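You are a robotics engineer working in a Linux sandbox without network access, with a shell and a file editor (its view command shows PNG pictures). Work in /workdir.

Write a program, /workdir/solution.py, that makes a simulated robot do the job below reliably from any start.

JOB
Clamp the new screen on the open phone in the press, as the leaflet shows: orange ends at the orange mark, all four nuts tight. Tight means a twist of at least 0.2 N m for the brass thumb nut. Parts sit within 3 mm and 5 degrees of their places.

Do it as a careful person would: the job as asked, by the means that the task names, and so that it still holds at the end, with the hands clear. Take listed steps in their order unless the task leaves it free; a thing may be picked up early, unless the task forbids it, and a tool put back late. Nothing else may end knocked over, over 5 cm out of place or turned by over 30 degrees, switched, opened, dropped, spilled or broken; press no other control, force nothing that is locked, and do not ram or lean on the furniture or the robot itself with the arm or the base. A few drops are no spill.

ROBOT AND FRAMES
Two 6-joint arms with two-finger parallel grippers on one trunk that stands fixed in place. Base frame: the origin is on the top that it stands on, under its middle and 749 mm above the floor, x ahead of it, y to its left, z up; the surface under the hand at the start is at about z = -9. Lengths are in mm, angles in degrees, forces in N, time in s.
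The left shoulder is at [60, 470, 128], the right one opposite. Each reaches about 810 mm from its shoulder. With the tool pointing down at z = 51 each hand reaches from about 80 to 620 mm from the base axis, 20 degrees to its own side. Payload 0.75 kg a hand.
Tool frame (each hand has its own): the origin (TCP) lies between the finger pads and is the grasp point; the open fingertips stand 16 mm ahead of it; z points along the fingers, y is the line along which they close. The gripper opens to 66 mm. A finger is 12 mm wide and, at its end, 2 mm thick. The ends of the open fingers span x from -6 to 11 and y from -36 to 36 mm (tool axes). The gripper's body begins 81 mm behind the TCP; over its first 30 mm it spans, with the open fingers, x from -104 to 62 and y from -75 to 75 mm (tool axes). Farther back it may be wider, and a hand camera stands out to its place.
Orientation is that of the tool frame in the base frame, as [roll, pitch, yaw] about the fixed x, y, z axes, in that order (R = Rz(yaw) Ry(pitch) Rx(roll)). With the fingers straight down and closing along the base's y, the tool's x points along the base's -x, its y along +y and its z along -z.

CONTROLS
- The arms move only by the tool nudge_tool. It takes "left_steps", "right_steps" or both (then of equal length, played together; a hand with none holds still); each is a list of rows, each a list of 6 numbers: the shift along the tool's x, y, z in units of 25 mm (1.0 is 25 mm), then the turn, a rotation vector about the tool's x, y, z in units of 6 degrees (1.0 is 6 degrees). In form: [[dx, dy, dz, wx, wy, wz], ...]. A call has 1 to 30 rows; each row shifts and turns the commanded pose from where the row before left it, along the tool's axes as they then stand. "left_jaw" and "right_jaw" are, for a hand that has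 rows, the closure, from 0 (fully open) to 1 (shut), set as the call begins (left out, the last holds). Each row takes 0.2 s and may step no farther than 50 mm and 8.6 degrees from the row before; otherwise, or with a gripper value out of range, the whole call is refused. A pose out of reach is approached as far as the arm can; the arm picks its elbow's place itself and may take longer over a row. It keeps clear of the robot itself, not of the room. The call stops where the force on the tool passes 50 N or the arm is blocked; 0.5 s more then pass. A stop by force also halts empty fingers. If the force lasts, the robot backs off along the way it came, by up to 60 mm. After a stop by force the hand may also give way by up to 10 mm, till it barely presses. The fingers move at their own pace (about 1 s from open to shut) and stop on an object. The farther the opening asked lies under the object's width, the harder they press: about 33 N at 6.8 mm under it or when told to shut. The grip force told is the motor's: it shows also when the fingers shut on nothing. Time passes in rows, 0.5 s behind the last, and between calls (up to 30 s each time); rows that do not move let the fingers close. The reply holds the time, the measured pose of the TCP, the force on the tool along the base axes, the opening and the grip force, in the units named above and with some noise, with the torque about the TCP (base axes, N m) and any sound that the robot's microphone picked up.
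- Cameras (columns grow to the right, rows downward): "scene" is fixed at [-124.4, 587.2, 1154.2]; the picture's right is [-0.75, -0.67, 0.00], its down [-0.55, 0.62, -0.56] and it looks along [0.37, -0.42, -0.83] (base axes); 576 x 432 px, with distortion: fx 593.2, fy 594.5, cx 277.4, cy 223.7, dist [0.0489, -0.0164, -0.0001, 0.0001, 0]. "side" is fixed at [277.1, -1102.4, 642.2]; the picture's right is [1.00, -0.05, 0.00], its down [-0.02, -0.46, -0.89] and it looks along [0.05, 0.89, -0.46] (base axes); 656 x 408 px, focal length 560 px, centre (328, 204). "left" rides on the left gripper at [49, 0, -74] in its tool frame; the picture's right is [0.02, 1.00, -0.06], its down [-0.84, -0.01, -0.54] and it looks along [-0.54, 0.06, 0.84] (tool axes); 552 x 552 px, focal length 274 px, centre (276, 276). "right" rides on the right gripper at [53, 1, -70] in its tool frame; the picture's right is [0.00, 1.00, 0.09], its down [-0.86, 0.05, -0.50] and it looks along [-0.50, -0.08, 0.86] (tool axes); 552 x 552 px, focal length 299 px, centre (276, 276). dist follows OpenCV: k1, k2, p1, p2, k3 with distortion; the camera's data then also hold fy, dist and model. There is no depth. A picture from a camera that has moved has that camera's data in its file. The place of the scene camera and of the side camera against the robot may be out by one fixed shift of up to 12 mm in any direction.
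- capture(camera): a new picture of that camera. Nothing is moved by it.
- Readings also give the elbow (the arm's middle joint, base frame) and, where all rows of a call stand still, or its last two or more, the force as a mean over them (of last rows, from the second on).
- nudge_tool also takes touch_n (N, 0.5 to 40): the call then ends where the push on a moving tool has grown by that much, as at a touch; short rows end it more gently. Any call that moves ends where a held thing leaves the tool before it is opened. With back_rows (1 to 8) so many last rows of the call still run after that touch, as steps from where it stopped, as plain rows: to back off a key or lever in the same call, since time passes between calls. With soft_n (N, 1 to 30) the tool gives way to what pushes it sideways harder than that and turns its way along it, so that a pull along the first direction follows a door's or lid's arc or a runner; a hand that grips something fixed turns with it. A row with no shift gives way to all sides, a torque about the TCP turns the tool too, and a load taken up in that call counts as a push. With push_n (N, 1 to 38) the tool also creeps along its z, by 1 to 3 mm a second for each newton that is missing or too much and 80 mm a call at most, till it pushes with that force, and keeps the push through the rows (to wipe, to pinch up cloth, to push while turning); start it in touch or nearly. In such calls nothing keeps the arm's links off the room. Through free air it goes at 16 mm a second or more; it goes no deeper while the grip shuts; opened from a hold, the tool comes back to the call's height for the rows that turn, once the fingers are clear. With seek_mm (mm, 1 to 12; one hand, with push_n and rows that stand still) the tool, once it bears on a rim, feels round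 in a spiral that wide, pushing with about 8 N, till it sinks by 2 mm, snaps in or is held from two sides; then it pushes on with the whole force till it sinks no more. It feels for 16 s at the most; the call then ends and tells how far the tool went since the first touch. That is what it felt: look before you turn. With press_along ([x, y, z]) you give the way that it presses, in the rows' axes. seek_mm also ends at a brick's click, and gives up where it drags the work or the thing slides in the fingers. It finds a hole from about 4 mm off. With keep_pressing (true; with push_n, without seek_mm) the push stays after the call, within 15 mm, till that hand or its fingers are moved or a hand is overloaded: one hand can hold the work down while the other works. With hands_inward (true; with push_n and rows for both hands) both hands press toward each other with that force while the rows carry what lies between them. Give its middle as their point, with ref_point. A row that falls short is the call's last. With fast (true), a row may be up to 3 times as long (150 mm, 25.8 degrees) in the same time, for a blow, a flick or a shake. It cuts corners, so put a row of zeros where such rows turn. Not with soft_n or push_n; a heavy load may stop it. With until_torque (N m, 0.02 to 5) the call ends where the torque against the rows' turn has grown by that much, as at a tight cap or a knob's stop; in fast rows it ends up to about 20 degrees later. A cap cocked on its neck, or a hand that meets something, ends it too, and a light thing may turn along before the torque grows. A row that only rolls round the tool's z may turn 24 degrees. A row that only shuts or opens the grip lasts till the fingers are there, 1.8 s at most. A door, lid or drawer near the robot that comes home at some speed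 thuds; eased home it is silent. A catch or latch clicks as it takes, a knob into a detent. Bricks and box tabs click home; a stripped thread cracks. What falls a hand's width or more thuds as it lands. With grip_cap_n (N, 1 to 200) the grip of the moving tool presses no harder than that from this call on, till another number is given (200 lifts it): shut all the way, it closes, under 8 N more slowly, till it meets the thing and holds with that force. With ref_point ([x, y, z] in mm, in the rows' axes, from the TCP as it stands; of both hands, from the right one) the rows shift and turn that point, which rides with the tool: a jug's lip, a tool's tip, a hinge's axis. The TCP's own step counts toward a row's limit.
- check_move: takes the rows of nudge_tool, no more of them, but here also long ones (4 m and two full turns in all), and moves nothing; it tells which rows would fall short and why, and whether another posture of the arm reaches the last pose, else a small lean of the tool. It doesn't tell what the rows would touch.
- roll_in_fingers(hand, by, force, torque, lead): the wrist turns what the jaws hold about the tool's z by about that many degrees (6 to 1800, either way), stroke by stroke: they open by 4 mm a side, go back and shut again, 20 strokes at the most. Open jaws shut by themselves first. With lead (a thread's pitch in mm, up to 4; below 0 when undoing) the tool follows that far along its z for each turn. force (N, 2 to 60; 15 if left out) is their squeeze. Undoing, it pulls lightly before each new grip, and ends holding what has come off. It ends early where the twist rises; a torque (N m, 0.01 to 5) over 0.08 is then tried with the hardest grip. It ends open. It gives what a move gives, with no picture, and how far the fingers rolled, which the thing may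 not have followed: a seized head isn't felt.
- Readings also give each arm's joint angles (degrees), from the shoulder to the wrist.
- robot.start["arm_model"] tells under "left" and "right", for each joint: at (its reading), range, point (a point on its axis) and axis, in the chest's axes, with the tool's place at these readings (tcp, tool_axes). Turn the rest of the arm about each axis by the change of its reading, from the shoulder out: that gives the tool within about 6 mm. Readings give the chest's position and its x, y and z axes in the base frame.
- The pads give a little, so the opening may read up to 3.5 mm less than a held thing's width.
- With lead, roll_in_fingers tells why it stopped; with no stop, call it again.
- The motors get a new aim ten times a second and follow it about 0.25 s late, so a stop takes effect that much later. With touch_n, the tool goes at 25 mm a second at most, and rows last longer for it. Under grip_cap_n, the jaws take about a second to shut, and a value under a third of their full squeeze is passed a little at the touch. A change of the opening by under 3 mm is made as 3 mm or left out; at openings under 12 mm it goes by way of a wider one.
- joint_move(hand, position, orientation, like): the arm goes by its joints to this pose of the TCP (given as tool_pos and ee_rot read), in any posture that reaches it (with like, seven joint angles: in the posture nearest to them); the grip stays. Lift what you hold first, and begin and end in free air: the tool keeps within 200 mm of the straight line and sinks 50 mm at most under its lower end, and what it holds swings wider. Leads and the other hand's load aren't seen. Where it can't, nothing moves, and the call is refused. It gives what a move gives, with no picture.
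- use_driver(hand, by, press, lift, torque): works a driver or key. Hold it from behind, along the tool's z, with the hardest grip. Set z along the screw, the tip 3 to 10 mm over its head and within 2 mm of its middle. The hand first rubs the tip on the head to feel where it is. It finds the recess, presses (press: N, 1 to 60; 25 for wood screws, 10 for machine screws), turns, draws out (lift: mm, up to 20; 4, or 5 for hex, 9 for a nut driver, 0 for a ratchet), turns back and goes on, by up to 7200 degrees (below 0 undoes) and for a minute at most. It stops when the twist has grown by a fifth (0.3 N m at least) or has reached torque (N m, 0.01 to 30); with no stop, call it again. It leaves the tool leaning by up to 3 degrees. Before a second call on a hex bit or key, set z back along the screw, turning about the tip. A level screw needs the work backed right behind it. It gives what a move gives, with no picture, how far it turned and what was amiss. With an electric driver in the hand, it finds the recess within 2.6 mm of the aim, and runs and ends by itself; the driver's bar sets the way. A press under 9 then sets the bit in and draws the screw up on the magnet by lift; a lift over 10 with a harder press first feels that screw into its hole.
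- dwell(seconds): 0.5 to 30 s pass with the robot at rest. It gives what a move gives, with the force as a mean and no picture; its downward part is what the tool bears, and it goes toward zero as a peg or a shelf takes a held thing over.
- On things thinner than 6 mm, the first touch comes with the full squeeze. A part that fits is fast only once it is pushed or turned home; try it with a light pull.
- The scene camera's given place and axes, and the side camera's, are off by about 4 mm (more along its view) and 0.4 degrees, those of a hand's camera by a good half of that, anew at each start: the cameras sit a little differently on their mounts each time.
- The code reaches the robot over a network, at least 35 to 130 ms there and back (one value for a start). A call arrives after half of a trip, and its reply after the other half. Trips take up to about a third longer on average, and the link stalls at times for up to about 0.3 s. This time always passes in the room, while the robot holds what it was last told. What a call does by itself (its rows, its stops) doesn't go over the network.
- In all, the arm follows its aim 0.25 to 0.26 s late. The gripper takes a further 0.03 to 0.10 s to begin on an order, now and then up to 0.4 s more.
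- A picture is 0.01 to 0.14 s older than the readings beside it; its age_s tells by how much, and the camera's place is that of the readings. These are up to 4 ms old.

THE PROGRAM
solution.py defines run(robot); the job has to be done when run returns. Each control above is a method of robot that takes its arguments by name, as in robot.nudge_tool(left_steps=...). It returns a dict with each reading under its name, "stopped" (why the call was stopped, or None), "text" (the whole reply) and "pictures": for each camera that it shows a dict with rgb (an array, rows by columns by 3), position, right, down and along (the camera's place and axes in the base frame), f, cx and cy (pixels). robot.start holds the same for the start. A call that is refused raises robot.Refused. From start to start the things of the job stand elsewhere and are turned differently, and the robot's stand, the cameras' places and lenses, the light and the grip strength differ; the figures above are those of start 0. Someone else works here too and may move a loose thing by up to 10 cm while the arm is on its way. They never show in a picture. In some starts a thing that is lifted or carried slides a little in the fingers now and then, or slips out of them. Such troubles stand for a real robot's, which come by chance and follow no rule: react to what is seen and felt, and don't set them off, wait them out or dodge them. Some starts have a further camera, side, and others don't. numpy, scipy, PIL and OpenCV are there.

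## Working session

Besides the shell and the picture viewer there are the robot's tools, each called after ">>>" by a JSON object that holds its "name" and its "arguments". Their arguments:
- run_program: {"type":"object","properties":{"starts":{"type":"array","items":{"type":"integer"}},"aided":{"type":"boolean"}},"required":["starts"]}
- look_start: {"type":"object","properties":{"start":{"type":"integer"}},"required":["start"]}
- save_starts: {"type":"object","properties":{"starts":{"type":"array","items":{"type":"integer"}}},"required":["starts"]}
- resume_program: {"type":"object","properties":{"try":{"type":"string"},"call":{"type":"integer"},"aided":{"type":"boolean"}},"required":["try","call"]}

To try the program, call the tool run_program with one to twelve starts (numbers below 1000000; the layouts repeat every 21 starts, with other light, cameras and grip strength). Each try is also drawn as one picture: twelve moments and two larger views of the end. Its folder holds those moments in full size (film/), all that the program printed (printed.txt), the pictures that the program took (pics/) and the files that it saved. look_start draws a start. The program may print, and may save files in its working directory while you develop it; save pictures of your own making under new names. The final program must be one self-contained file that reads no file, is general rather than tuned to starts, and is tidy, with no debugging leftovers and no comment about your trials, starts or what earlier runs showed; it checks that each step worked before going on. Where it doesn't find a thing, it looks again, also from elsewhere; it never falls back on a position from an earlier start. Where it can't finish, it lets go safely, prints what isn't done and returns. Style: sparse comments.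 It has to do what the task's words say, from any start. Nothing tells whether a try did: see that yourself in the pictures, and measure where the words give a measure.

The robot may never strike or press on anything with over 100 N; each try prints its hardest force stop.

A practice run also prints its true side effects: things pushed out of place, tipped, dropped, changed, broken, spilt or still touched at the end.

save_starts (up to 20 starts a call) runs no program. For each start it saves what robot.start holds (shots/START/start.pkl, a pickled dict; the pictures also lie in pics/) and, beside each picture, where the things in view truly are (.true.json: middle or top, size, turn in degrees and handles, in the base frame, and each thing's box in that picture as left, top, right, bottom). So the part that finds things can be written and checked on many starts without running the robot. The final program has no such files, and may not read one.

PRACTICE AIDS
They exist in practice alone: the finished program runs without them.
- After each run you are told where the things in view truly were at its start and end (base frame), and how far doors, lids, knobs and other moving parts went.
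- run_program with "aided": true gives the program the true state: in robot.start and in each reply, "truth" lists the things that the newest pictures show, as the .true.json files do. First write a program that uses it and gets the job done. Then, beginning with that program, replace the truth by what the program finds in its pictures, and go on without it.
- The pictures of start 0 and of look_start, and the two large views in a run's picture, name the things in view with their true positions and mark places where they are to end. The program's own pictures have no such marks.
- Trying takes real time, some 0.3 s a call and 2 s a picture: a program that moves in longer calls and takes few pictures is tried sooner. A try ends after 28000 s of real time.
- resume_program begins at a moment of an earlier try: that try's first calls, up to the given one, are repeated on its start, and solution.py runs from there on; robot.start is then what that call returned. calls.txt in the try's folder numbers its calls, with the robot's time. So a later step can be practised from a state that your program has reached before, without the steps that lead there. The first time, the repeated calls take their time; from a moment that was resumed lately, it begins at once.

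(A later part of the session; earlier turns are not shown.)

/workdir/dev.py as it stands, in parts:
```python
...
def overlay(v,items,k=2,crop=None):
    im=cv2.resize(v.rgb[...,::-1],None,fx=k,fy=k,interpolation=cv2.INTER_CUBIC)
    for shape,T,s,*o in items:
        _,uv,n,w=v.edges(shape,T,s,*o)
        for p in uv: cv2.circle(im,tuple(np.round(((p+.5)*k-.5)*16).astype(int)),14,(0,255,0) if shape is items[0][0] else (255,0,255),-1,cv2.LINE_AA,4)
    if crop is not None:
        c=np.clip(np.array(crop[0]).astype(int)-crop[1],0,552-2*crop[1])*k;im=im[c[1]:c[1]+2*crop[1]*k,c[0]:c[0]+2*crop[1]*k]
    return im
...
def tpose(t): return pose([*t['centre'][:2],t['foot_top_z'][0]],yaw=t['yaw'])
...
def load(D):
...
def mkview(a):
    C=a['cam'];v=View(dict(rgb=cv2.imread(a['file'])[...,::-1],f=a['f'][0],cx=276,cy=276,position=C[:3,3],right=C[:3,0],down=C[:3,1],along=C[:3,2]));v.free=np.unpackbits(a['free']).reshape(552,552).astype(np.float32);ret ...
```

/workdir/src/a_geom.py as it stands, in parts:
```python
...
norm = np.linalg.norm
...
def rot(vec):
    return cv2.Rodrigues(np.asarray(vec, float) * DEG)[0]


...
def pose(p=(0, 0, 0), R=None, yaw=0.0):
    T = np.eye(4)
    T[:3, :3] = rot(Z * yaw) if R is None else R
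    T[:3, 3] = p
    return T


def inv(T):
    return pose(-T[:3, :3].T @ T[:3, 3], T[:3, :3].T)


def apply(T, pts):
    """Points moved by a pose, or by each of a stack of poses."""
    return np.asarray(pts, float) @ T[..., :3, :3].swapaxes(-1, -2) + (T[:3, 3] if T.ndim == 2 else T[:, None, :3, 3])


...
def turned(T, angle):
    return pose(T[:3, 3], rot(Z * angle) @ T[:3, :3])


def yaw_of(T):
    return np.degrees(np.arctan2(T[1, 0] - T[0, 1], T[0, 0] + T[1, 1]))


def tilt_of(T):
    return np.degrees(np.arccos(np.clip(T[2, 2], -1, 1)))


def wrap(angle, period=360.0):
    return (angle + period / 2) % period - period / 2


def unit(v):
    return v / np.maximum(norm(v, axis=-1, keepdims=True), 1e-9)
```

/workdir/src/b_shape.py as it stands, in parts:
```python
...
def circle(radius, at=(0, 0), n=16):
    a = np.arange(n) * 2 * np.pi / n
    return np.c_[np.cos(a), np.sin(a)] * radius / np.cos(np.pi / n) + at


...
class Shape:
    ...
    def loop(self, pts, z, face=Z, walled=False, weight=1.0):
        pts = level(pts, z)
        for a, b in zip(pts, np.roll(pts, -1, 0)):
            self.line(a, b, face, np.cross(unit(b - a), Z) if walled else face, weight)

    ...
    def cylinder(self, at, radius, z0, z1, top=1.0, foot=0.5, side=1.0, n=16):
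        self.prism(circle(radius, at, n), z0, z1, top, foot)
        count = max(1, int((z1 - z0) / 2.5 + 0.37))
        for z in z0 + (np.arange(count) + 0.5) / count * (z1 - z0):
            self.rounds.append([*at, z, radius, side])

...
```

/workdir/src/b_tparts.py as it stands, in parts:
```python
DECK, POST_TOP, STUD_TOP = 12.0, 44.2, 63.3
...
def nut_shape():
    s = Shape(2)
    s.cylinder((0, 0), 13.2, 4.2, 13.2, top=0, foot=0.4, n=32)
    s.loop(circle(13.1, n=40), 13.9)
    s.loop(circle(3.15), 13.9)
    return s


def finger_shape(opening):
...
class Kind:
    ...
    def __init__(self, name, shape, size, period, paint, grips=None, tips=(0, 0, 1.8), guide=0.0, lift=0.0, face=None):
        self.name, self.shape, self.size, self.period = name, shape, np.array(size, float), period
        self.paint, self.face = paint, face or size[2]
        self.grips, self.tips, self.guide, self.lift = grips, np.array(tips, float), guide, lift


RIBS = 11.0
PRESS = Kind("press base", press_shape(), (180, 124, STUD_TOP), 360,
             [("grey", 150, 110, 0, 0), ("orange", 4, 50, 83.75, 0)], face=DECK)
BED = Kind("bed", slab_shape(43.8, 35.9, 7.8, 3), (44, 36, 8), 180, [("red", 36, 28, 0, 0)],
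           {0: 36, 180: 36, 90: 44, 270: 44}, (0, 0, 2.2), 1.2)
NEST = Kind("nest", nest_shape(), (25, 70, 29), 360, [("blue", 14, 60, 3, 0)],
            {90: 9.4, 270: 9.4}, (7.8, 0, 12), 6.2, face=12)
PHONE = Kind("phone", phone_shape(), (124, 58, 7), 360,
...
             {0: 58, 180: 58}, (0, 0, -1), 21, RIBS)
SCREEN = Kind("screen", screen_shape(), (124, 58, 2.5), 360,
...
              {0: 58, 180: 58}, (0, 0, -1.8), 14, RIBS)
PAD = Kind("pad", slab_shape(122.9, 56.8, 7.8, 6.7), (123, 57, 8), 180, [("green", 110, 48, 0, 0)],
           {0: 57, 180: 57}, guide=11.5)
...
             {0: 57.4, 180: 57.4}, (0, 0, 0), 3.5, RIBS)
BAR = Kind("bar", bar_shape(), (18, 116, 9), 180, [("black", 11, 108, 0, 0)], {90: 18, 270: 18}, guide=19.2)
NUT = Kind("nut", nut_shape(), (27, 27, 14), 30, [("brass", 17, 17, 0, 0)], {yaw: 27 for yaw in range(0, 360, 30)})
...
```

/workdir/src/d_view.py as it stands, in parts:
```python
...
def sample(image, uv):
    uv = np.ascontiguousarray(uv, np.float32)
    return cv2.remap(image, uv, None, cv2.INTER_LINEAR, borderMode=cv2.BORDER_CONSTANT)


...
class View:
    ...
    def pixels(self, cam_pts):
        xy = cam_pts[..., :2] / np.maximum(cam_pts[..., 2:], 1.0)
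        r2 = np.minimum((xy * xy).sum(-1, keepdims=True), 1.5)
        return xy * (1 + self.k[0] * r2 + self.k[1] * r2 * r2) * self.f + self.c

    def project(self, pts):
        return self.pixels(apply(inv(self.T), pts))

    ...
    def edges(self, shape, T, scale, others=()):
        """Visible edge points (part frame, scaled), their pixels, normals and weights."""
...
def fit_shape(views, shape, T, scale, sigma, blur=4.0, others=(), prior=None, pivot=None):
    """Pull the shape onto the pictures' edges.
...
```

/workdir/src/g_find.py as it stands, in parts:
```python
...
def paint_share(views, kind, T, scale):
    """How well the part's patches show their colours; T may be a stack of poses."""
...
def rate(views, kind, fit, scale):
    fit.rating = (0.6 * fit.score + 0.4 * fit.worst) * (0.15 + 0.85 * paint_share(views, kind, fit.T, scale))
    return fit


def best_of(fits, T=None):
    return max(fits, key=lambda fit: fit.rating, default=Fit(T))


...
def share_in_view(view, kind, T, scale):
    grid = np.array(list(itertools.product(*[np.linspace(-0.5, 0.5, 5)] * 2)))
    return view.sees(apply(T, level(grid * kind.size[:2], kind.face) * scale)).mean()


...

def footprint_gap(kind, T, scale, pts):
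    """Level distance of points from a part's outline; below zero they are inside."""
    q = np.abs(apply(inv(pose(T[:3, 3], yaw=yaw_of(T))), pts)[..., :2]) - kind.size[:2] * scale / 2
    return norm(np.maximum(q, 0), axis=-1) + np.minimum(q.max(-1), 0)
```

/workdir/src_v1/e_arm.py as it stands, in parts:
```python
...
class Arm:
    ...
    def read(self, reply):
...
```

View /workdir/v/a.png

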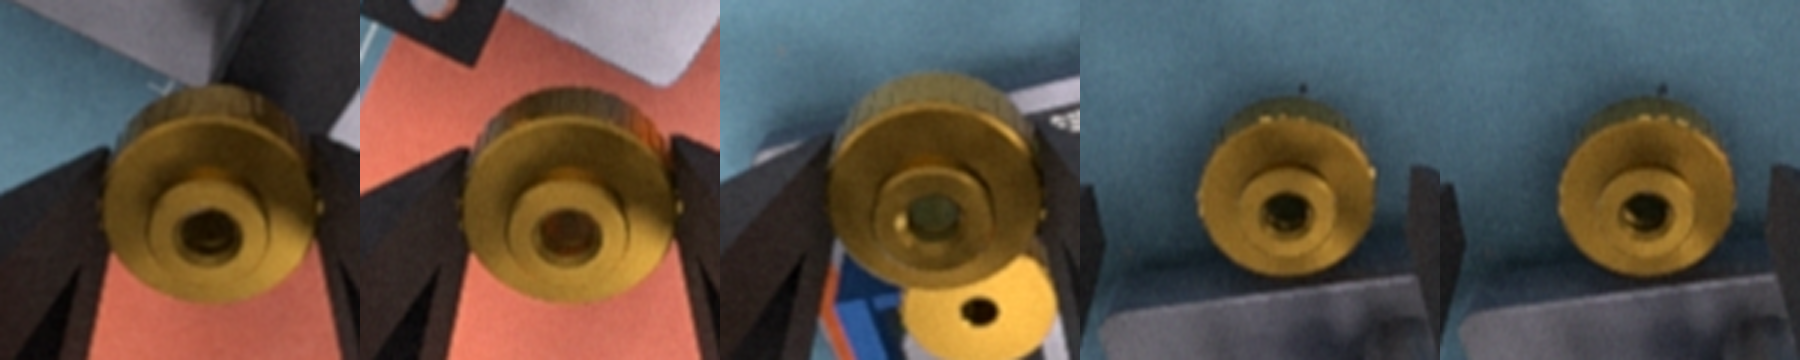

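```bash
cd /workdir && . ./lg.sh; lg 017_start5 983 1011 | cut -c1-170 | tail -12; python3 - <<'E'
p='src/b_tparts.py';s=open(p).read()
s=s.replace('''    s.loop(circle(3.15), 13.9)
''','''    s.loop(circle(3.15), 13.9)
    s.cylinder((0, 0), 6.6, 0, 4.2, top=0, foot=1.5, side=0.5)
    s.loop(circle(3.7), 0, -Z, weight=1.5)
''')
open(p,'w').write(s)
p='src/g_find.py';s=open(p).read()
b=s.index('def footprint_gap(')
s=s[:b]+'''def agreement(views, kind, poses, scale, blur):
    """A quick rating of many poses at once, against blurred edges."""
    rows = kind.shape.rows[np.linspace(0, len(kind.shape.rows) - 1, 90).astype(int)].astype(np.float32)
    pts, tangent, n1, n2, weight = np.split(rows, [3, 6, 9, 12], axis=1)
    found = seen = 1e-6
    for view in views:
        g = view.gx + 1j * view.gy
        field = (g * g).sum(2) / ((np.abs(g) ** 2).sum(2) + view.grain ** 2) * view.free * max(1, 0.6 * blur)
        field = cv2.GaussianBlur(np.dstack([field.real, field.imag, view.free]).astype(np.float32), (0, 0), blur)
        M = (inv(view.T) @ poses).astype(np.float32)
        q, t = apply(M, pts * scale), tangent @ M[:, :3, :3].swapaxes(1, 2)
        dx, dy = (t[..., k] * q[..., 2] - q[..., k] * t[..., 2] for k in (0, 1))
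        eye = -unit(M[:, None, :3, 3] @ M[:, :3, :3])[:, 0]
        facing = weight[:, 0] * (np.maximum(eye @ n1.T, eye @ n2.T) > 0.1)
        cos, sin, free = cv2.split(sample(field, view.pixels(q)))
        found += (facing * ((cos * (dy * dy - dx * dx) - 2 * sin * dx * dy) / (dx * dx + dy * dy + 1e-6)).clip(0, 1)).sum(1)
        seen += (facing * (0.4 + 0.6 * free)).sum(1)
    return found / (seen + 5) * paint_share(views, kind, poses, scale) ** 2


def hunt(views, kind, guess, scale, table, others=()):
    """Find a part near a guess, however it may have come to lie."""
    random, n = np.random.default_rng(0), 30000
    middle, corners = pose(Z * kind.size[2] * scale / 2), kind.corners(scale)

    def spins(sigma):
        return Rotation.from_rotvec(random.normal(size=(len(sigma), 3)) * sigma, degrees=True).as_matrix()

    spread, tilted = np.exp(random.uniform(1.8, 4, (n, 1))), random.random((n, 1)) < 0.6
    poses = np.tile(np.eye(4), (n, 1, 1))
    upright = spins(tilted * [18, 18, 0]) @ spins(spread * Z * (1 + 9 * (random.random((n, 1)) < 0.3))) @ rot(Z * yaw_of(guess))
    poses[:, :3, :3] = upright @ random.choice([np.eye(3)] + [facing_up(face) for face in kind.faces], n)
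    lifts = np.where(tilted[:, 0], random.uniform(0, 1, n) ** 2 * 60, random.choice([0, 0, RIBS, DECK, 44, 53], n))
    poses[:, 2, 3] = table + lifts * scale - apply(poses @ inv(middle), corners)[..., 2].min(1)
    poses[:, :2, 3] = (guess @ middle)[:2, 3] + random.normal(size=(n, 2)) * spread
    scores = agreement(views, kind, poses @ inv(middle), scale, 8)
    for keep, size in zip(np.geomspace(500, 40, 12).astype(int), np.geomspace(7, 1.2, 12)):
        poses = np.repeat(poses[np.argsort(-scores)[:keep]], 24, 0)
        step = size * random.uniform(0.3, 1, (len(poses), 1)) * (np.arange(len(poses)) % 24 > 0)[:, None]
        poses[:, :3, 3] += random.normal(size=(len(poses), 3)) * step
        poses[:, :3, :3] = poses[:, :3, :3] @ spins(step * 90 / np.sqrt(kind.size @ kind.size - kind.size ** 2))
        scores = agreement(views, kind, poses @ inv(middle), scale, size + 1).reshape(-1, 24)
        poses, scores = poses[24 * np.arange(keep) + scores.argmax(1)], scores.max(1)
    starts = []
    for T in poses[np.argsort(-scores)] @ inv(middle):
        if all(np.abs(apply(T, corners) - apply(other, corners)).max() > 6 for other in starts):
            starts.append(T)
    return best_of([rate(views, kind, fit_shape(views, kind.shape, T, scale, [5] * 6, 4, others), scale) for T in starts[:16]])


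'''+s[b:]
open(p,'w').write(s)
p='src/b_tparts.py';s=open(p).read()
s=s.replace('''        self.grips, self.tips, self.guide, self.lift = grips, np.array(tips, float), guide, lift
''','''        self.grips, self.tips, self.guide, self.lift = grips, np.array(tips, float), guide, lift
        self.faces = {"nut": [Z, -Z, X], "nest": [Z, -Z, X, -X, Y, -Y], "bar": [Z, X]}.get(name, [Z])

    def corners(self, scale):
        return np.vstack(self.shape.solids) * scale
''')
open(p,'w').write(s)
p='src/a_geom.py';s=open(p).read()
s=s.replace('''def wrap(''','''def facing_up(v):
    """The least rotation that points v upward."""
    axis = np.cross(v, Z)
    return rot((unit(axis) if norm(axis) > 1e-6 else X) * np.degrees(np.arctan2(norm(axis), v[2])))


def wrap(''')
open(p,'w').write(s)
E
cat > h1.py <<'E'
from dev import *
TN={PRESS:'press base',NEST:'blue end nest',BED:'red bed block',PHONE:'open phone body',SCREEN:'new screen',PAD:'green rubber pad',PLATE:'pressure plate',BAR:'black cross bar',NUT:'brass thumb nut'}
ims=[]
for D,i,kind in (('017_start18',1,PHONE),('017_start6',1,SCREEN),('017_start14',0,PLATE),('017_start8',1,PAD),('017_start4',0,PLATE),('017_start4',0,NEST),('017_start4',0,NUT),('017_start4',0,BAR)):
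    s=pickle.load(open(f'runs/{D}/stock.pkl','rb'))[i];sc=s['scale']
    t=[t for a in s['views'] for t in a['truth'] if t['name']==TN[kind]][-1];T=tpose(t)
    vs=sorted([mkview(a) for a in s['views']],key=lambda v:-share_in_view(v,kind,T,sc)+norm(v.T[:3,3]-T[:3,3])/400)[:3]
    t0=time.time();f=hunt(vs,kind,pose([20,-15,0])@turned(T,12),sc,s['table'])
    print(D,kind.name,round(time.time()-t0,1),np.array([f.rating,f.score,f.worst]),apply(f.T,Z*kind.size[2]*sc/2),round(yaw_of(f.T)),round(tilt_of(f.T)),'true',t['centre'],t['yaw'],t['tilt'])
    ims.append(overlay(vs[0],[(kind.shape,f.T,sc)],2,(vs[0].project(T[:3,3]),100)))
cv2.imwrite('v/a.png',np.vstack([np.hstack(ims[:4]),np.hstack(ims[4:])]))
E
OMP_NUM_THREADS=1 python3 h1.py
```

```text
[987] at grasp [-1.88  0.27  0.74 -0.14 -0.18  0.32] [-2.8, -3.8, 0.5]
[988] width 26.9 27.6
[990] load 0.24 0.68 43 [-1.83  2.67  2.58  0.35  2.93  0.  ] 26.5
[992] base 0.71 67 [ 5.73 -0.59  0.1  -0.42 -0.03 -0.66]
[992] load 0.53 0.53 43 [-0.12  0.04  0.33 -0.1   0.1   0.  ] 26.5
[994] base 0.65 68 [ 0.51  0.1   0.38 -0.23 -0.45  0.26]
[994] load 0.5 0.5 44 [-0.01 -0.05  0.11 -0.18 -0.04  0.  ] 26.5
[1000] lined up [ 0.01 -0.52  3.26  0.03  0.15 -0.03]
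[1001] nut down [ 1.77  2.33 -3.81  0.15 -0.51  0.18] TRUE [-0.4  3.9 -1.1] yaw -41 tilt 179 base [242.0, 17.0] 11.0
[1007] regrip 2.4 3.5 TRUE [79.3 -0.3 -8.1] yaw 24 tilt 0 base [242.0, 17.0] 11.0
[1007] TROUBLE the nut is not on its stud
[1011] cpu 110 t 1725.7
017_start18 phone 5.1 [0.61 0.65 0.59] [ 395.6  -150.56   34.24] -85 23 true [398.0, -151.0, 32.0] -84.0 24
017_start6 screen 4.8 [0.64 0.69 0.57] [298.81 -59.61  33.08] -92 8 true [298.0, -60.0, 30.0] -93.0 8
017_start14 plate 3.8 [0.34 0.47 0.14] [ 269.53 -182.05    9.53] 95 3 true [275.0, -181.0, 6.0] -85.0 0
017_start8 pad 3.9 [0.7  0.72 0.67] [293.78  73.7   38.04] -89 6 true [288.0, 71.0, 35.0] 90.0 6
017_start4 plate 3.7 [0.63 0.72 0.5 ] [ 256.39 -207.71    6.46] -77 3 true [256.0, -210.0, 11.0] -75.0 0
017_start4 nest 3.7 [0.45 0.51 0.44] [388.05 411.81  13.61] 3 3 true [388.0, 412.0, 11.0] 5.0 0
017_start4 nut 3.8 [0.4  0.45 0.33] [356.86 341.73  14.35] 78 108 true [308.0, 331.0, 4.0] -17.0 0
017_start4 bar 4.0 [0.34 0.38 0.32] [540.68 326.74  15.83] 104 71 true [552.0, 322.0, 2.0] 122.0 0
```

View /workdir/v/a.png

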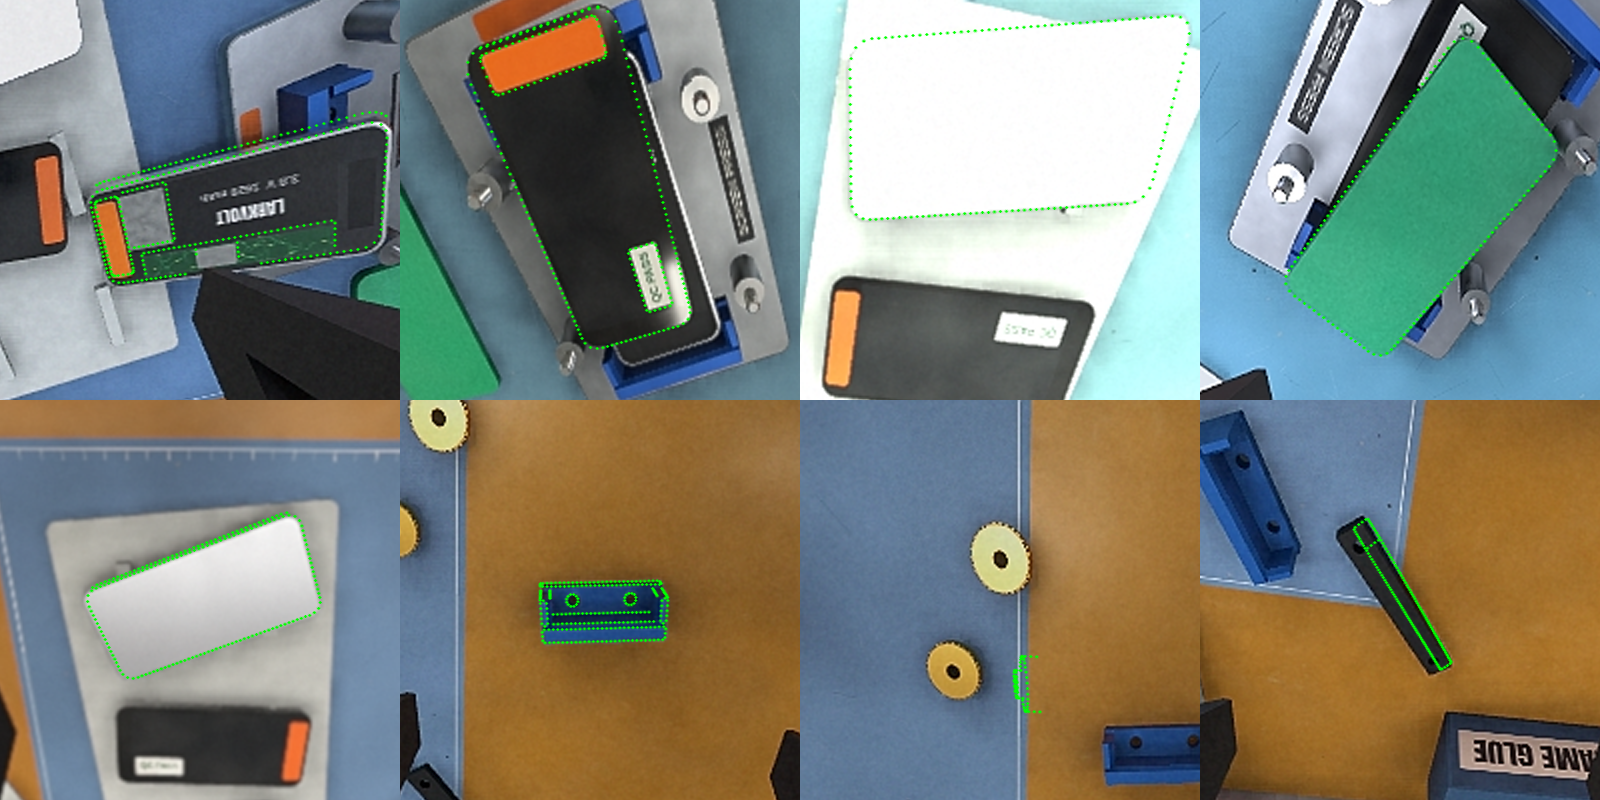

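```bash
cd /workdir && cat > t7.py <<'E'
import re,glob,numpy as np,collections,sys
np.set_printoptions(precision=1,suppress=True,linewidth=200)
K=collections.defaultdict(list)
for D in sorted(glob.glob(sys.argv[1])):
    R=collections.defaultdict(list);g=None
    for l in open(D+'/out.txt'):
        v=lambda:np.array(re.findall(r'\[([^\]]*)\]',l)[1].split(),float)
        if 'MOVE' in l: side='left' if 'left' in l else 'right';kind=l.split()[3];g=None
        if 'at grasp' in l: g=v()
        if '] load' in l and g is not None: R[side].append(v()-g);K[kind].append(np.r_[v()-g,v()]);g=None
    for s in R: print(D[5:],s,np.array(R[s])[:9,1],np.median(R[s],0))
for k in K: print(k,np.median(K[k],0),1.48*np.median(abs(K[k]-np.median(K[k],0)),0))
E
python3 t7.py 'runs/01[67]*'
```

```text
016_start0 left [-0.2 -0.2 -0.2  0.4 -1.1  0.5  1.2] [-0.3 -0.2  0.4 -0.1 -0.2 -0.1]
016_start0 right [ 0.4  0.  -0.  -2.7 -1.1 -0.8 -1.   1.2] [-0.  -0.4 -0.2  0.  -0.1 -0. ]
016_start7 left [ 0.8  0.  -0.3] [ 0.2  0.   1.1  0.2 -0.   0.1]
016_start7 right [0.5 0.3 0.1] [ 0.   0.3  1.1 -0.1  0.1 -0.2]
017_start1 left [1.3 0.3 0.5 1. ] [ 0.1  0.7 -0.2  0.1 -0.2  0.2]
017_start1 right [ 0.2 -1.4 -0.6] [ 0.6 -0.6 -0.8 -0.  -0.6 -0.2]
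017_start10 left [-0.3 -0.2  0.7] [-0.  -0.2 -0.3  0.1 -0.   0.2]
017_start10 right [0.9] [ 0.7  0.9  0.2  0.2 -0.1 -0. ]
017_start12 left [ 0.8 -0.3  0.  -0.4  0.6  0.4  0.1  0.9  0. ] [-0.6  0.1  0.8  0.1  0.1  0.1]
017_start12 right [ 0.1  0.8 -0.2 -0.1] [-0.3 -0.  -0.2 -0.1  0.5 -0.1]
017_start13 left [-0.5  0.2 -0.4  0.   0.1  0.  -0.4 -0.3 -0.9] [-0.3 -0.3  0.7 -0.  -0.   0. ]
017_start13 right [-0.2 -0.3 -0.5 -0.8] [ 0.6 -0.4 -0.4 -0.2  0.1 -0.1]
017_start14 left [ 1.4 -0.2 -0.3  0.2] [-0.6  0.   0.7  0.1 -0.1 -0.1]
017_start14 right [-0.2  0.4] [0.3 0.1 0.4 0.1 0.1 0.1]
017_start18 right [-0.3  0.2  0.3] [ 0.5  0.2  0.3  0.1  0.3 -0. ]
017_start18 left [-0.5 -1.1] [-0.3 -0.8  0.4  0.2 -0.1  0.1]
017_start2 right [ 0.6 -0.7 -0.1  0.2  0.8] [ 0.3  0.2 -0.1 -0.6 -0.4 -0.2]
017_start2 left [-0.6] [-0.3 -0.6  0.7 -0.1 -0.4 -0. ]
017_start3 left [-0.2  0.7 -0.9] [-0.2 -0.2  1.1  0.1 -0.6  0.3]
017_start4 left [ 0.9  0.1  0.1  0.6  0.1 -0.3 -0.1  0.8 -1.4] [-0.   0.1  0.5  0.   0.4  0.1]
017_start4 right [ 0.3 -0.  -0.2  0.7  0.2] [ 0.1  0.2 -0.5 -0.1 -0.1 -0.1]
017_start5 left [-0.1 -0.3 -0.2 -0.1  0.5  0.1 -0.5 -0.6 -0.4] [-0.1 -0.1  0.   0.   0.1 -0.1]
017_start5 right [-0.1  0.1 -0.5  2.4] [ 0.  -0.  -0.4 -0.1 -0.2  0. ]
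017_start6 left [-0.1 -0.3  0.1] [-0.2 -0.1  0.9 -0.  -0.2  0.1]
017_start6 right [ 0.1 -0.3 -0.3] [-0.1 -0.3 -0.4  0.1  0.5 -0.1]
017_start8 left [-0.4  0.1 -0.2  0.6] [-0.1 -0.1  0.2  0.2 -0.1  0. ]
017_start8 right [-0.1 -0.4] [ 0.5 -0.2  0.1  0.   0.1 -0.1]
bed [-0.5 -0.   0.9  0.1 -0.9 -0.1 -0.4  0.1  0.9  0.2 -0.9 -0. ] [0.8 0.6 0.5 0.1 0.5 0.4 0.4 0.8 0.3 0.1 0.4 0.3]
nest [-0.  -0.2  0.5  0.1 -0.1  0.1 -0.2  0.1  0.3  0.1 -0.1  0. ] [0.3 0.4 0.9 0.2 0.2 0.2 0.3 0.7 0.1 0.2 0.2 0.2]
phone [ 0.1  0.  -0.2 -0.   0.3 -0.1  0.1  0.2  0.1 -0.   0.2  0. ] [0.4 0.3 0.6 0.3 0.5 0.1 0.2 0.5 0.2 0.1 0.5 0. ]
screen [ 0.  -0.   0.1 -0.2 -0.  -0.1 -0.1  0.  -0.  -0.3 -0.1 -0. ] [0.6 0.3 0.7 0.3 0.3 0.2 0.3 0.2 0.2 0.3 0.3 0.1]
pad [ 0.   0.1 -0.3 -0.   0.1 -0.1  0.1  0.4 -0.7 -0.1  0.   0. ] [0.7 0.5 0.6 0.4 0.2 0.1 0.4 0.6 0.7 0.3 0.2 0.1]
plate [ 0.2 -0.6 -0.7  0.1 -0.3 -0.1  0.1 -0.4 -0.3  0.1 -0.3 -0.2] [0.8 0.5 0.8 0.2 0.5 0.1 0.3 0.3 0.3 0.1 0.4 0.2]
bar [-0.2 -0.1 -0.  -0.1  0.2 -0.1 -0.1 -0.2  0.2 -0.   0.3 -0. ] [0.4 0.4 1.  0.2 0.3 0.1 0.3 0.4 0.3 0.  0.4 0.1]
nut [-0.2  0.   0.4 -0.   0.4  0.  -0.2  0.   0.6  0.   0.4  0. ] [0.5 0.8 0.7 0.2 0.8 0.2 0.5 0.8 0.4 0.1 0.7 0. ]
```

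```bash
cd /workdir && ls && wc -l src/*.py && cat build.py && cat src/a_geom.py src/b_shape.py src/b_tparts.py
```

```text
ba.py
build.py
c1.py
c2.pkl
c2.py
c3.py
c4.py
c5.pkl
c5.py
c6.py
c7.py
c8.py
cl.py
d1.pkl
d1.py
d2.py
d3.py
d4.pkl
d4.py
dev.py
h1.py
hooks.py
kin.py
lay.py
layouts.pkl
lg.sh
m1.pkl
m1.py
m2.pkl
m2.py
m3.pkl
m3.py
m4.py
m5.py
m6.py
m7.py
mont.py
mv.py
pics
pv.py
r1.py
rp.py
rp1.log
runs
s1.py
shots
show_truth.py
solution.py
src
src_v1
start0
t1.py
t2.pkl
t2.py
t3.py
t4.py
t5.pkl
t5.py
t6.py
t7.py
v
x1.py
x2.py
x3.py
x4.py
xlib.py
   77 src/a_geom.py
  100 src/b_shape.py
  143 src/b_tparts.py
   46 src/c_kin.py
  144 src/d_view.py
  225 src/e_arm.py
   69 src/f_world.py
  175 src/g_find.py
  119 src/h_plan.py
  493 src/i_job.py
 1591 total
import glob,sys
s=''.join(open(f).read() for f in sorted(glob.glob('/workdir/src/*.py')))
if len(sys.argv)>1:
    for f in sys.argv[2:]: s+='\n'+open(f).read()
    s+=open('/workdir/hooks.py').read()
open('/workdir/solution.py','w').write(s.rstrip()+'\n');compile(s,'s','exec')
"""Clamp a new screen on an open phone in the screen press."""
import itertools

import cv2
import numpy as np
from scipy.spatial import ConvexHull
from scipy.spatial.transform import Rotation

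X, Y, Z = np.eye(3)
DEG = np.pi / 180
norm = np.linalg.norm


# ---------------------------------------------------------------- poses (mm, degrees)

def rot(vec):
    return cv2.Rodrigues(np.asarray(vec, float) * DEG)[0]


def rotvec(R):
    return Rotation.from_matrix(R[:3, :3]).as_rotvec(degrees=True)


def pose(p=(0, 0, 0), R=None, yaw=0.0):
    T = np.eye(4)
    T[:3, :3] = rot(Z * yaw) if R is None else R
    T[:3, 3] = p
    return T


def inv(T):
    return pose(-T[:3, :3].T @ T[:3, 3], T[:3, :3].T)


def apply(T, pts):
    """Points moved by a pose, or by each of a stack of poses."""
    return np.asarray(pts, float) @ T[..., :3, :3].swapaxes(-1, -2) + (T[:3, 3] if T.ndim == 2 else T[:, None, :3, 3])


def twist(d):
    return pose(d[:3], rot(d[3:6]))


def untwist(T):
    return np.r_[T[:3, 3], rotvec(T)]


def raised(T, dz):
    return pose(Z * dz) @ T


def turned(T, angle):
    return pose(T[:3, 3], rot(Z * angle) @ T[:3, :3])


def yaw_of(T):
    return np.degrees(np.arctan2(T[1, 0] - T[0, 1], T[0, 0] + T[1, 1]))


def tilt_of(T):
    return np.degrees(np.arccos(np.clip(T[2, 2], -1, 1)))


def facing_up(v):
    """The least rotation that points v upward."""
    axis = np.cross(v, Z)
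    return rot((unit(axis) if norm(axis) > 1e-6 else X) * np.degrees(np.arctan2(norm(axis), v[2])))


def wrap(angle, period=360.0):
    return (angle + period / 2) % period - period / 2


def unit(v):
    return v / np.maximum(norm(v, axis=-1, keepdims=True), 1e-9)


# ---------------------------------------------------------------- shapes of the parts

def outline(length, width, radius=0.0, at=(0, 0)):
    """Counter-clockwise corner points of a rounded rectangle."""
    pts = []
    for k, (sx, sy) in enumerate([(1, 1), (-1, 1), (-1, -1), (1, -1)]):
        for a in np.linspace(90 * k, 90 * k + 90, 4 if radius else 1) * DEG:
            pts.append([sx * (length / 2 - radius) + radius * np.cos(a),
                        sy * (width / 2 - radius) + radius * np.sin(a)])
    return np.array(pts) + at


def circle(radius, at=(0, 0), n=16):
    a = np.arange(n) * 2 * np.pi / n
    return np.c_[np.cos(a), np.sin(a)] * radius / np.cos(np.pi / n) + at


def level(pts, z):
    return np.c_[pts, np.full(len(pts), float(z))]


class Shape:
    """Edge samples of a part, and convex solids that tell which of them are hidden."""

    def __init__(self, spacing):
        self.spacing = spacing
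        self.rows = np.zeros((0, 13))
        self.rounds, self.solids, self.planes = [], [], []

    def line(self, a, b, n1, n2, weight=1.0):
        a, b = np.array(a, float), np.array(b, float)
        n = max(1, int(norm(b - a) / self.spacing + 0.37))
        pts = a + np.outer((np.arange(n) + 0.5) / n, b - a)
        rest = np.tile(np.r_[unit(b - a), n1, n2, weight], (n, 1))
        self.rows = np.vstack([self.rows, np.c_[pts, rest]])

    def loop(self, pts, z, face=Z, walled=False, weight=1.0):
        pts = level(pts, z)
        for a, b in zip(pts, np.roll(pts, -1, 0)):
            self.line(a, b, face, np.cross(unit(b - a), Z) if walled else face, weight)

    def solid(self, pts):
        self.solids.append(np.array(pts, float))
        self.planes.append(np.unique(ConvexHull(pts).equations.round(4), axis=0))

    def prism(self, pts, z0, z1, top=1.0, foot=0.5, upright=0.0):
        self.solid(np.vstack([level(pts, z0), level(pts, z1)]))
        if top:
            self.loop(pts, z1, Z, True, top)
        if foot:
            self.loop(pts, z0, -Z, True, foot)
        if upright:
            normals = np.cross(unit(level(np.roll(pts, -1, 0) - pts, 0)), Z)
            for p, n1, n2 in zip(pts, normals, np.roll(normals, 1, 0)):
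                self.line([*p, z0], [*p, z1], n1, n2, upright)

    def cylinder(self, at, radius, z0, z1, top=1.0, foot=0.5, side=1.0, n=16):
        self.prism(circle(radius, at, n), z0, z1, top, foot)
        count = max(1, int((z1 - z0) / 2.5 + 0.37))
        for z in z0 + (np.arange(count) + 0.5) / count * (z1 - z0):
            self.rounds.append([*at, z, radius, side])

    def samples(self, eye):
        """All edge points, their tangents and weights; those facing away weigh nothing."""
        pts, tangent, n1, n2, weight = np.split(self.rows, [3, 6, 9, 12], axis=1)
        sight = unit(eye - pts)
        facing = np.maximum((n1 * sight).sum(1), (n2 * sight).sum(1))
        weight = weight[:, 0] * (facing > 0.1)
        if self.rounds:
            axis, radius, side = np.split(np.array(self.rounds), [3, 4], axis=1)
            flat = (eye - axis) * [1, 1, 0]
            c = np.minimum(radius / (norm(flat, axis=1, keepdims=True) + 1e-6), 1)
            mid = axis + unit(flat) * radius * c
            off = np.cross(Z, unit(flat)) * radius * np.sqrt(1 - c * c)
            side = side[:, 0] * (c[:, 0] < 0.8) * np.minimum(1, 1.5 * norm(unit(eye - axis)[:, :2], axis=1))
            pts = np.vstack([pts, mid + off, mid - off])
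            tangent = np.vstack([tangent, np.tile(Z, (2 * len(mid), 1))])
            weight = np.r_[weight, side, side]
        return pts, tangent, weight

    def side_of(self, pts):
        x, y = (pts[:, :2] / self.rows[:, :2].max(0)).T
        return 2 * (x > y) + (x > -y)

    def hides(self, eye, pts, grow=-0.25):
        hidden = np.zeros(len(pts), bool)
        for planes in self.planes:
            start = pts @ planes[:, :3].T + planes[:, 3] - grow
            slope = (eye - pts) @ planes[:, :3].T
            slope[np.abs(slope) < 1e-9] = 1e-9
            t = -start / slope
            enter = np.where(slope < 0, t, 0).max(1).clip(0)
            leave = np.where(slope > 0, t, 1).min(1).clip(None, 1)
            hidden |= enter < leave
        return hidden

    def distance(self, pts):
        return np.min([(pts @ planes[:, :3].T + planes[:, 3]).max(1) for planes in self.planes])


DECK, POST_TOP, STUD_TOP = 12.0, 44.2, 63.3
STUDS = [(38.25 * a, 47.3 * b) for a in (-1, 1) for b in (-1, 1)]


def press_shape():
    s = Shape(4)
    s.prism(outline(179.6, 123.8, 5), 0, DECK - 0.15, foot=0.2)
    s.loop(outline(8.2, 58.8, 1, (83.75, 0)), DECK)
    s.loop(outline(51.6, 8.8, 0, (0, -52.15)), DECK)
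    for x, y in STUDS:
        a, b = np.sign([x, y])
        s.cylinder((x, y), 7, DECK, POST_TOP, top=0.6, foot=0.2, side=0.5)
        s.cylinder((x, y), 2.8, POST_TOP, STUD_TOP, top=0.3, foot=0, side=0.5, n=8)
        s.cylinder((55.35 * a, 17.1 * b), 2.1, DECK, 18.1, top=0.6, foot=0.3, side=0.6, n=8)
        s.prism(outline(9.6, 2, 0, (17.7 * a, 19.5 * b)), DECK, 13.1, top=0.3, foot=0.3)
        if b > 0:
            s.prism(outline(2, 41, 0, (23.55 * a, 0)), DECK, 13.1, top=0.3, foot=0.3)
    return s


def nest_shape():
    s = Shape(2.5)
    s.prism(outline(25, 70), 0, 7.7, top=0, foot=0.7, upright=1)
    s.line([-12.5, -35, 7.7], [-12.5, 35, 7.7], Z, -X, 0.7)
    s.solid([[x, y, z] for y in (-35, 35) for x, z in [(12.5, 7.7), (12.5, 29), (5.1, 29), (3.1, 25.6), (3.1, 7.7)]])
    s.loop(outline(7.4, 70, 0, (8.8, 0)), 29, Z, True)
    for z in (7.7, 25.6):
        s.line([3.1, -29.7, z], [3.1, 29.7, z], -X, -X, 0.3)
    for a in (-1, 1):
        profile = [(35, 7.7), (35, 29), (31.7, 29), (29.7, 25.6), (29.7, 7.7)]
        s.solid([[x, a * y, z] for x in (-10.6, 3.1) for y, z in profile])
        s.loop(outline(13.7, 3.3, 0, (-3.75, 33.35 * a)), 29, Z, True)
        s.line([12.5, 35 * a, 7.7], [12.5, 35 * a, 29], X, a * Y)
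        s.line([-10.6, 35 * a, 7.7], [-10.6, 35 * a, 29], -X, a * Y)
        s.line([-10.6, 29.7 * a, 7.7], [-10.6, 29.7 * a, 25.6], -X, -a * Y, 0.5)
        s.loop(circle(3.4, (-4.55, 17 * a), 12), 7.7, weight=0.7)
    return s


def slab_shape(length, width, height, radius, top=1.0, foot=0.5, prints=()):
    s = Shape(2.5 if length > 60 else 1.5)
    s.prism(outline(length, width, radius), 0, height, top, foot)
    for pts in prints:
        s.loop(pts, height)
    return s


def phone_shape():
    s = slab_shape(124, 58, 7, 8, top=0, foot=0.1, prints=[
        outline(120.3, 54.3, 6.5), outline(12.3, 44.4, 2, (51.8, 0))])
    for pts in [[(-44, 25), (-44, 11.3), (39.8, 11.3), (39.8, 25)], [(44, 7.3), (22.3, 7.3), (22.3, -23.3), (44, -23.3)],
                [(-5.5, 13), (-5.5, 23)], [(13.3, 13), (13.3, 23)]]:
        for a, b in zip(pts, pts[1:]):
            s.line([*a, 7], [*b, 7], Z, Z)
    return s


def screen_shape():
    return slab_shape(123.3, 57.5, 2.5, 7, prints=[outline(12, 44.5, 2, (54, 0)), outline(31.4, 13.2, 0, (-34.25, -14.15))])


def bar_shape():
    s = Shape(2)
    s.prism(outline(17.8, 115.9), 0, 8.8, foot=0.7, upright=1)
    for y in (-47.25, 47.25):
        s.loop(circle(3.65, (0, y)), 8.8)
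    return s


def nut_shape():
    s = Shape(2)
    s.cylinder((0, 0), 13.2, 4.2, 13.2, top=0, foot=0.4, n=32)
    s.loop(circle(13.1, n=40), 13.9)
    s.loop(circle(3.15), 13.9)
    s.cylinder((0, 0), 6.6, 0, 4.2, top=0, foot=1.5, side=0.5)
    s.loop(circle(3.7), 0, -Z, weight=1.5)
    return s


def finger_shape(opening):
    s = Shape(2)
    for a in (-1, 1):
        def at(*pts):
            return (np.array(pts) + [0.75, opening / 2, 0]) * [1, a, 1]
        far, near, outer = at([-1.3, 0, 14.5], [8.65, 0, 14.5], [8.65, 1.35, 14.5])
        ends = at([-14.3, 2.1, -40], [19.9, 0, -30], [19.9, 13.95, -30])
        for p, q, weight in [(far, near, 3), (near, outer, 2), (far, ends[0], 1), (near, ends[1], 0.3), (outer, ends[2], 1)]:
            s.line(p, q, -Z, -Z, weight)
        s.solids.append(at([-2, 0, 15], [9, 0, 15], [9, 1.6, 15], [-20, 1, -60], [28, 0, -60], [28, 23, -60]))
        s.solids.append(at(*itertools.product((-24, 20), (-6, 25), (-58, -80))))
    return s


class Kind:
    """A sort of part.

    period: the turn that leaves it looking the same; face: the height of its plainest outline;
    paint: patches on that face (colour, length, width, x, y); grips: hand's yaw -> width held;
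    tips: where the fingertips go; guide: how deep its seat is; lift: how high it is laid out.
    """

    def __init__(self, name, shape, size, period, paint, grips=None, tips=(0, 0, 1.8), guide=0.0, lift=0.0, face=None):
        self.name, self.shape, self.size, self.period = name, shape, np.array(size, float), period
        self.paint, self.face = paint, face or size[2]
        self.grips, self.tips, self.guide, self.lift = grips, np.array(tips, float), guide, lift
        self.faces = {"nut": [Z, -Z, X], "nest": [Z, -Z, X, -X, Y, -Y], "bar": [Z, X]}.get(name, [Z])

    def corners(self, scale):
        return np.vstack(self.shape.solids) * scale


RIBS = 11.0
PRESS = Kind("press base", press_shape(), (180, 124, STUD_TOP), 360,
             [("grey", 150, 110, 0, 0), ("orange", 4, 50, 83.75, 0)], face=DECK)
BED = Kind("bed", slab_shape(43.8, 35.9, 7.8, 3), (44, 36, 8), 180, [("red", 36, 28, 0, 0)],
           {0: 36, 180: 36, 90: 44, 270: 44}, (0, 0, 2.2), 1.2)
NEST = Kind("nest", nest_shape(), (25, 70, 29), 360, [("blue", 14, 60, 3, 0)],
            {90: 9.4, 270: 9.4}, (7.8, 0, 12), 6.2, face=12)
PHONE = Kind("phone", phone_shape(), (124, 58, 7), 360,
             [("black", 70, 30, -16, -8), ("orange", 7, 36, 51.8, 0), ("board", 30, 8, -25, 18)],
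             {0: 58, 180: 58}, (0, 0, -1), 21, RIBS)
SCREEN = Kind("screen", screen_shape(), (124, 58, 2.5), 360,
              [("black", 56, 48, 14, 0), ("orange", 7, 36, 54, 0), ("grey", 26, 9, -34.25, -14.15)],
              {0: 58, 180: 58}, (0, 0, -1.8), 14, RIBS)
PAD = Kind("pad", slab_shape(122.9, 56.8, 7.8, 6.7), (123, 57, 8), 180, [("green", 110, 48, 0, 0)],
           {0: 57, 180: 57}, guide=11.5)
PLATE = Kind("plate", slab_shape(123, 57.4, 5.9, 6.8, foot=0.2), (123, 57.4, 6), 180, [("plain", 108, 44, 0, 0)],
             {0: 57.4, 180: 57.4}, (0, 0, 0), 3.5, RIBS)
BAR = Kind("bar", bar_shape(), (18, 116, 9), 180, [("black", 11, 108, 0, 0)], {90: 18, 270: 18}, guide=19.2)
NUT = Kind("nut", nut_shape(), (27, 27, 14), 30, [("brass", 17, 17, 0, 0)], {yaw: 27 for yaw in range(0, 360, 30)})

SEATS = {
    BED: [pose([0, 0, DECK])],
    NEST: [pose([59.9, 0, DECK]), pose([-59.9, 0, DECK], yaw=180)],
    PHONE: [pose([0, 0, 20])],
    SCREEN: [pose([0, 0, 27])],
    PAD: [pose([0, 0, 29.5])],
    PLATE: [pose([0, 0, 37.5])],
    BAR: [pose([x, 0, POST_TOP]) for x in (-38.25, 38.25)],
    NUT: [pose([x, y, STUD_TOP]) for x, y in STUDS],
}
```

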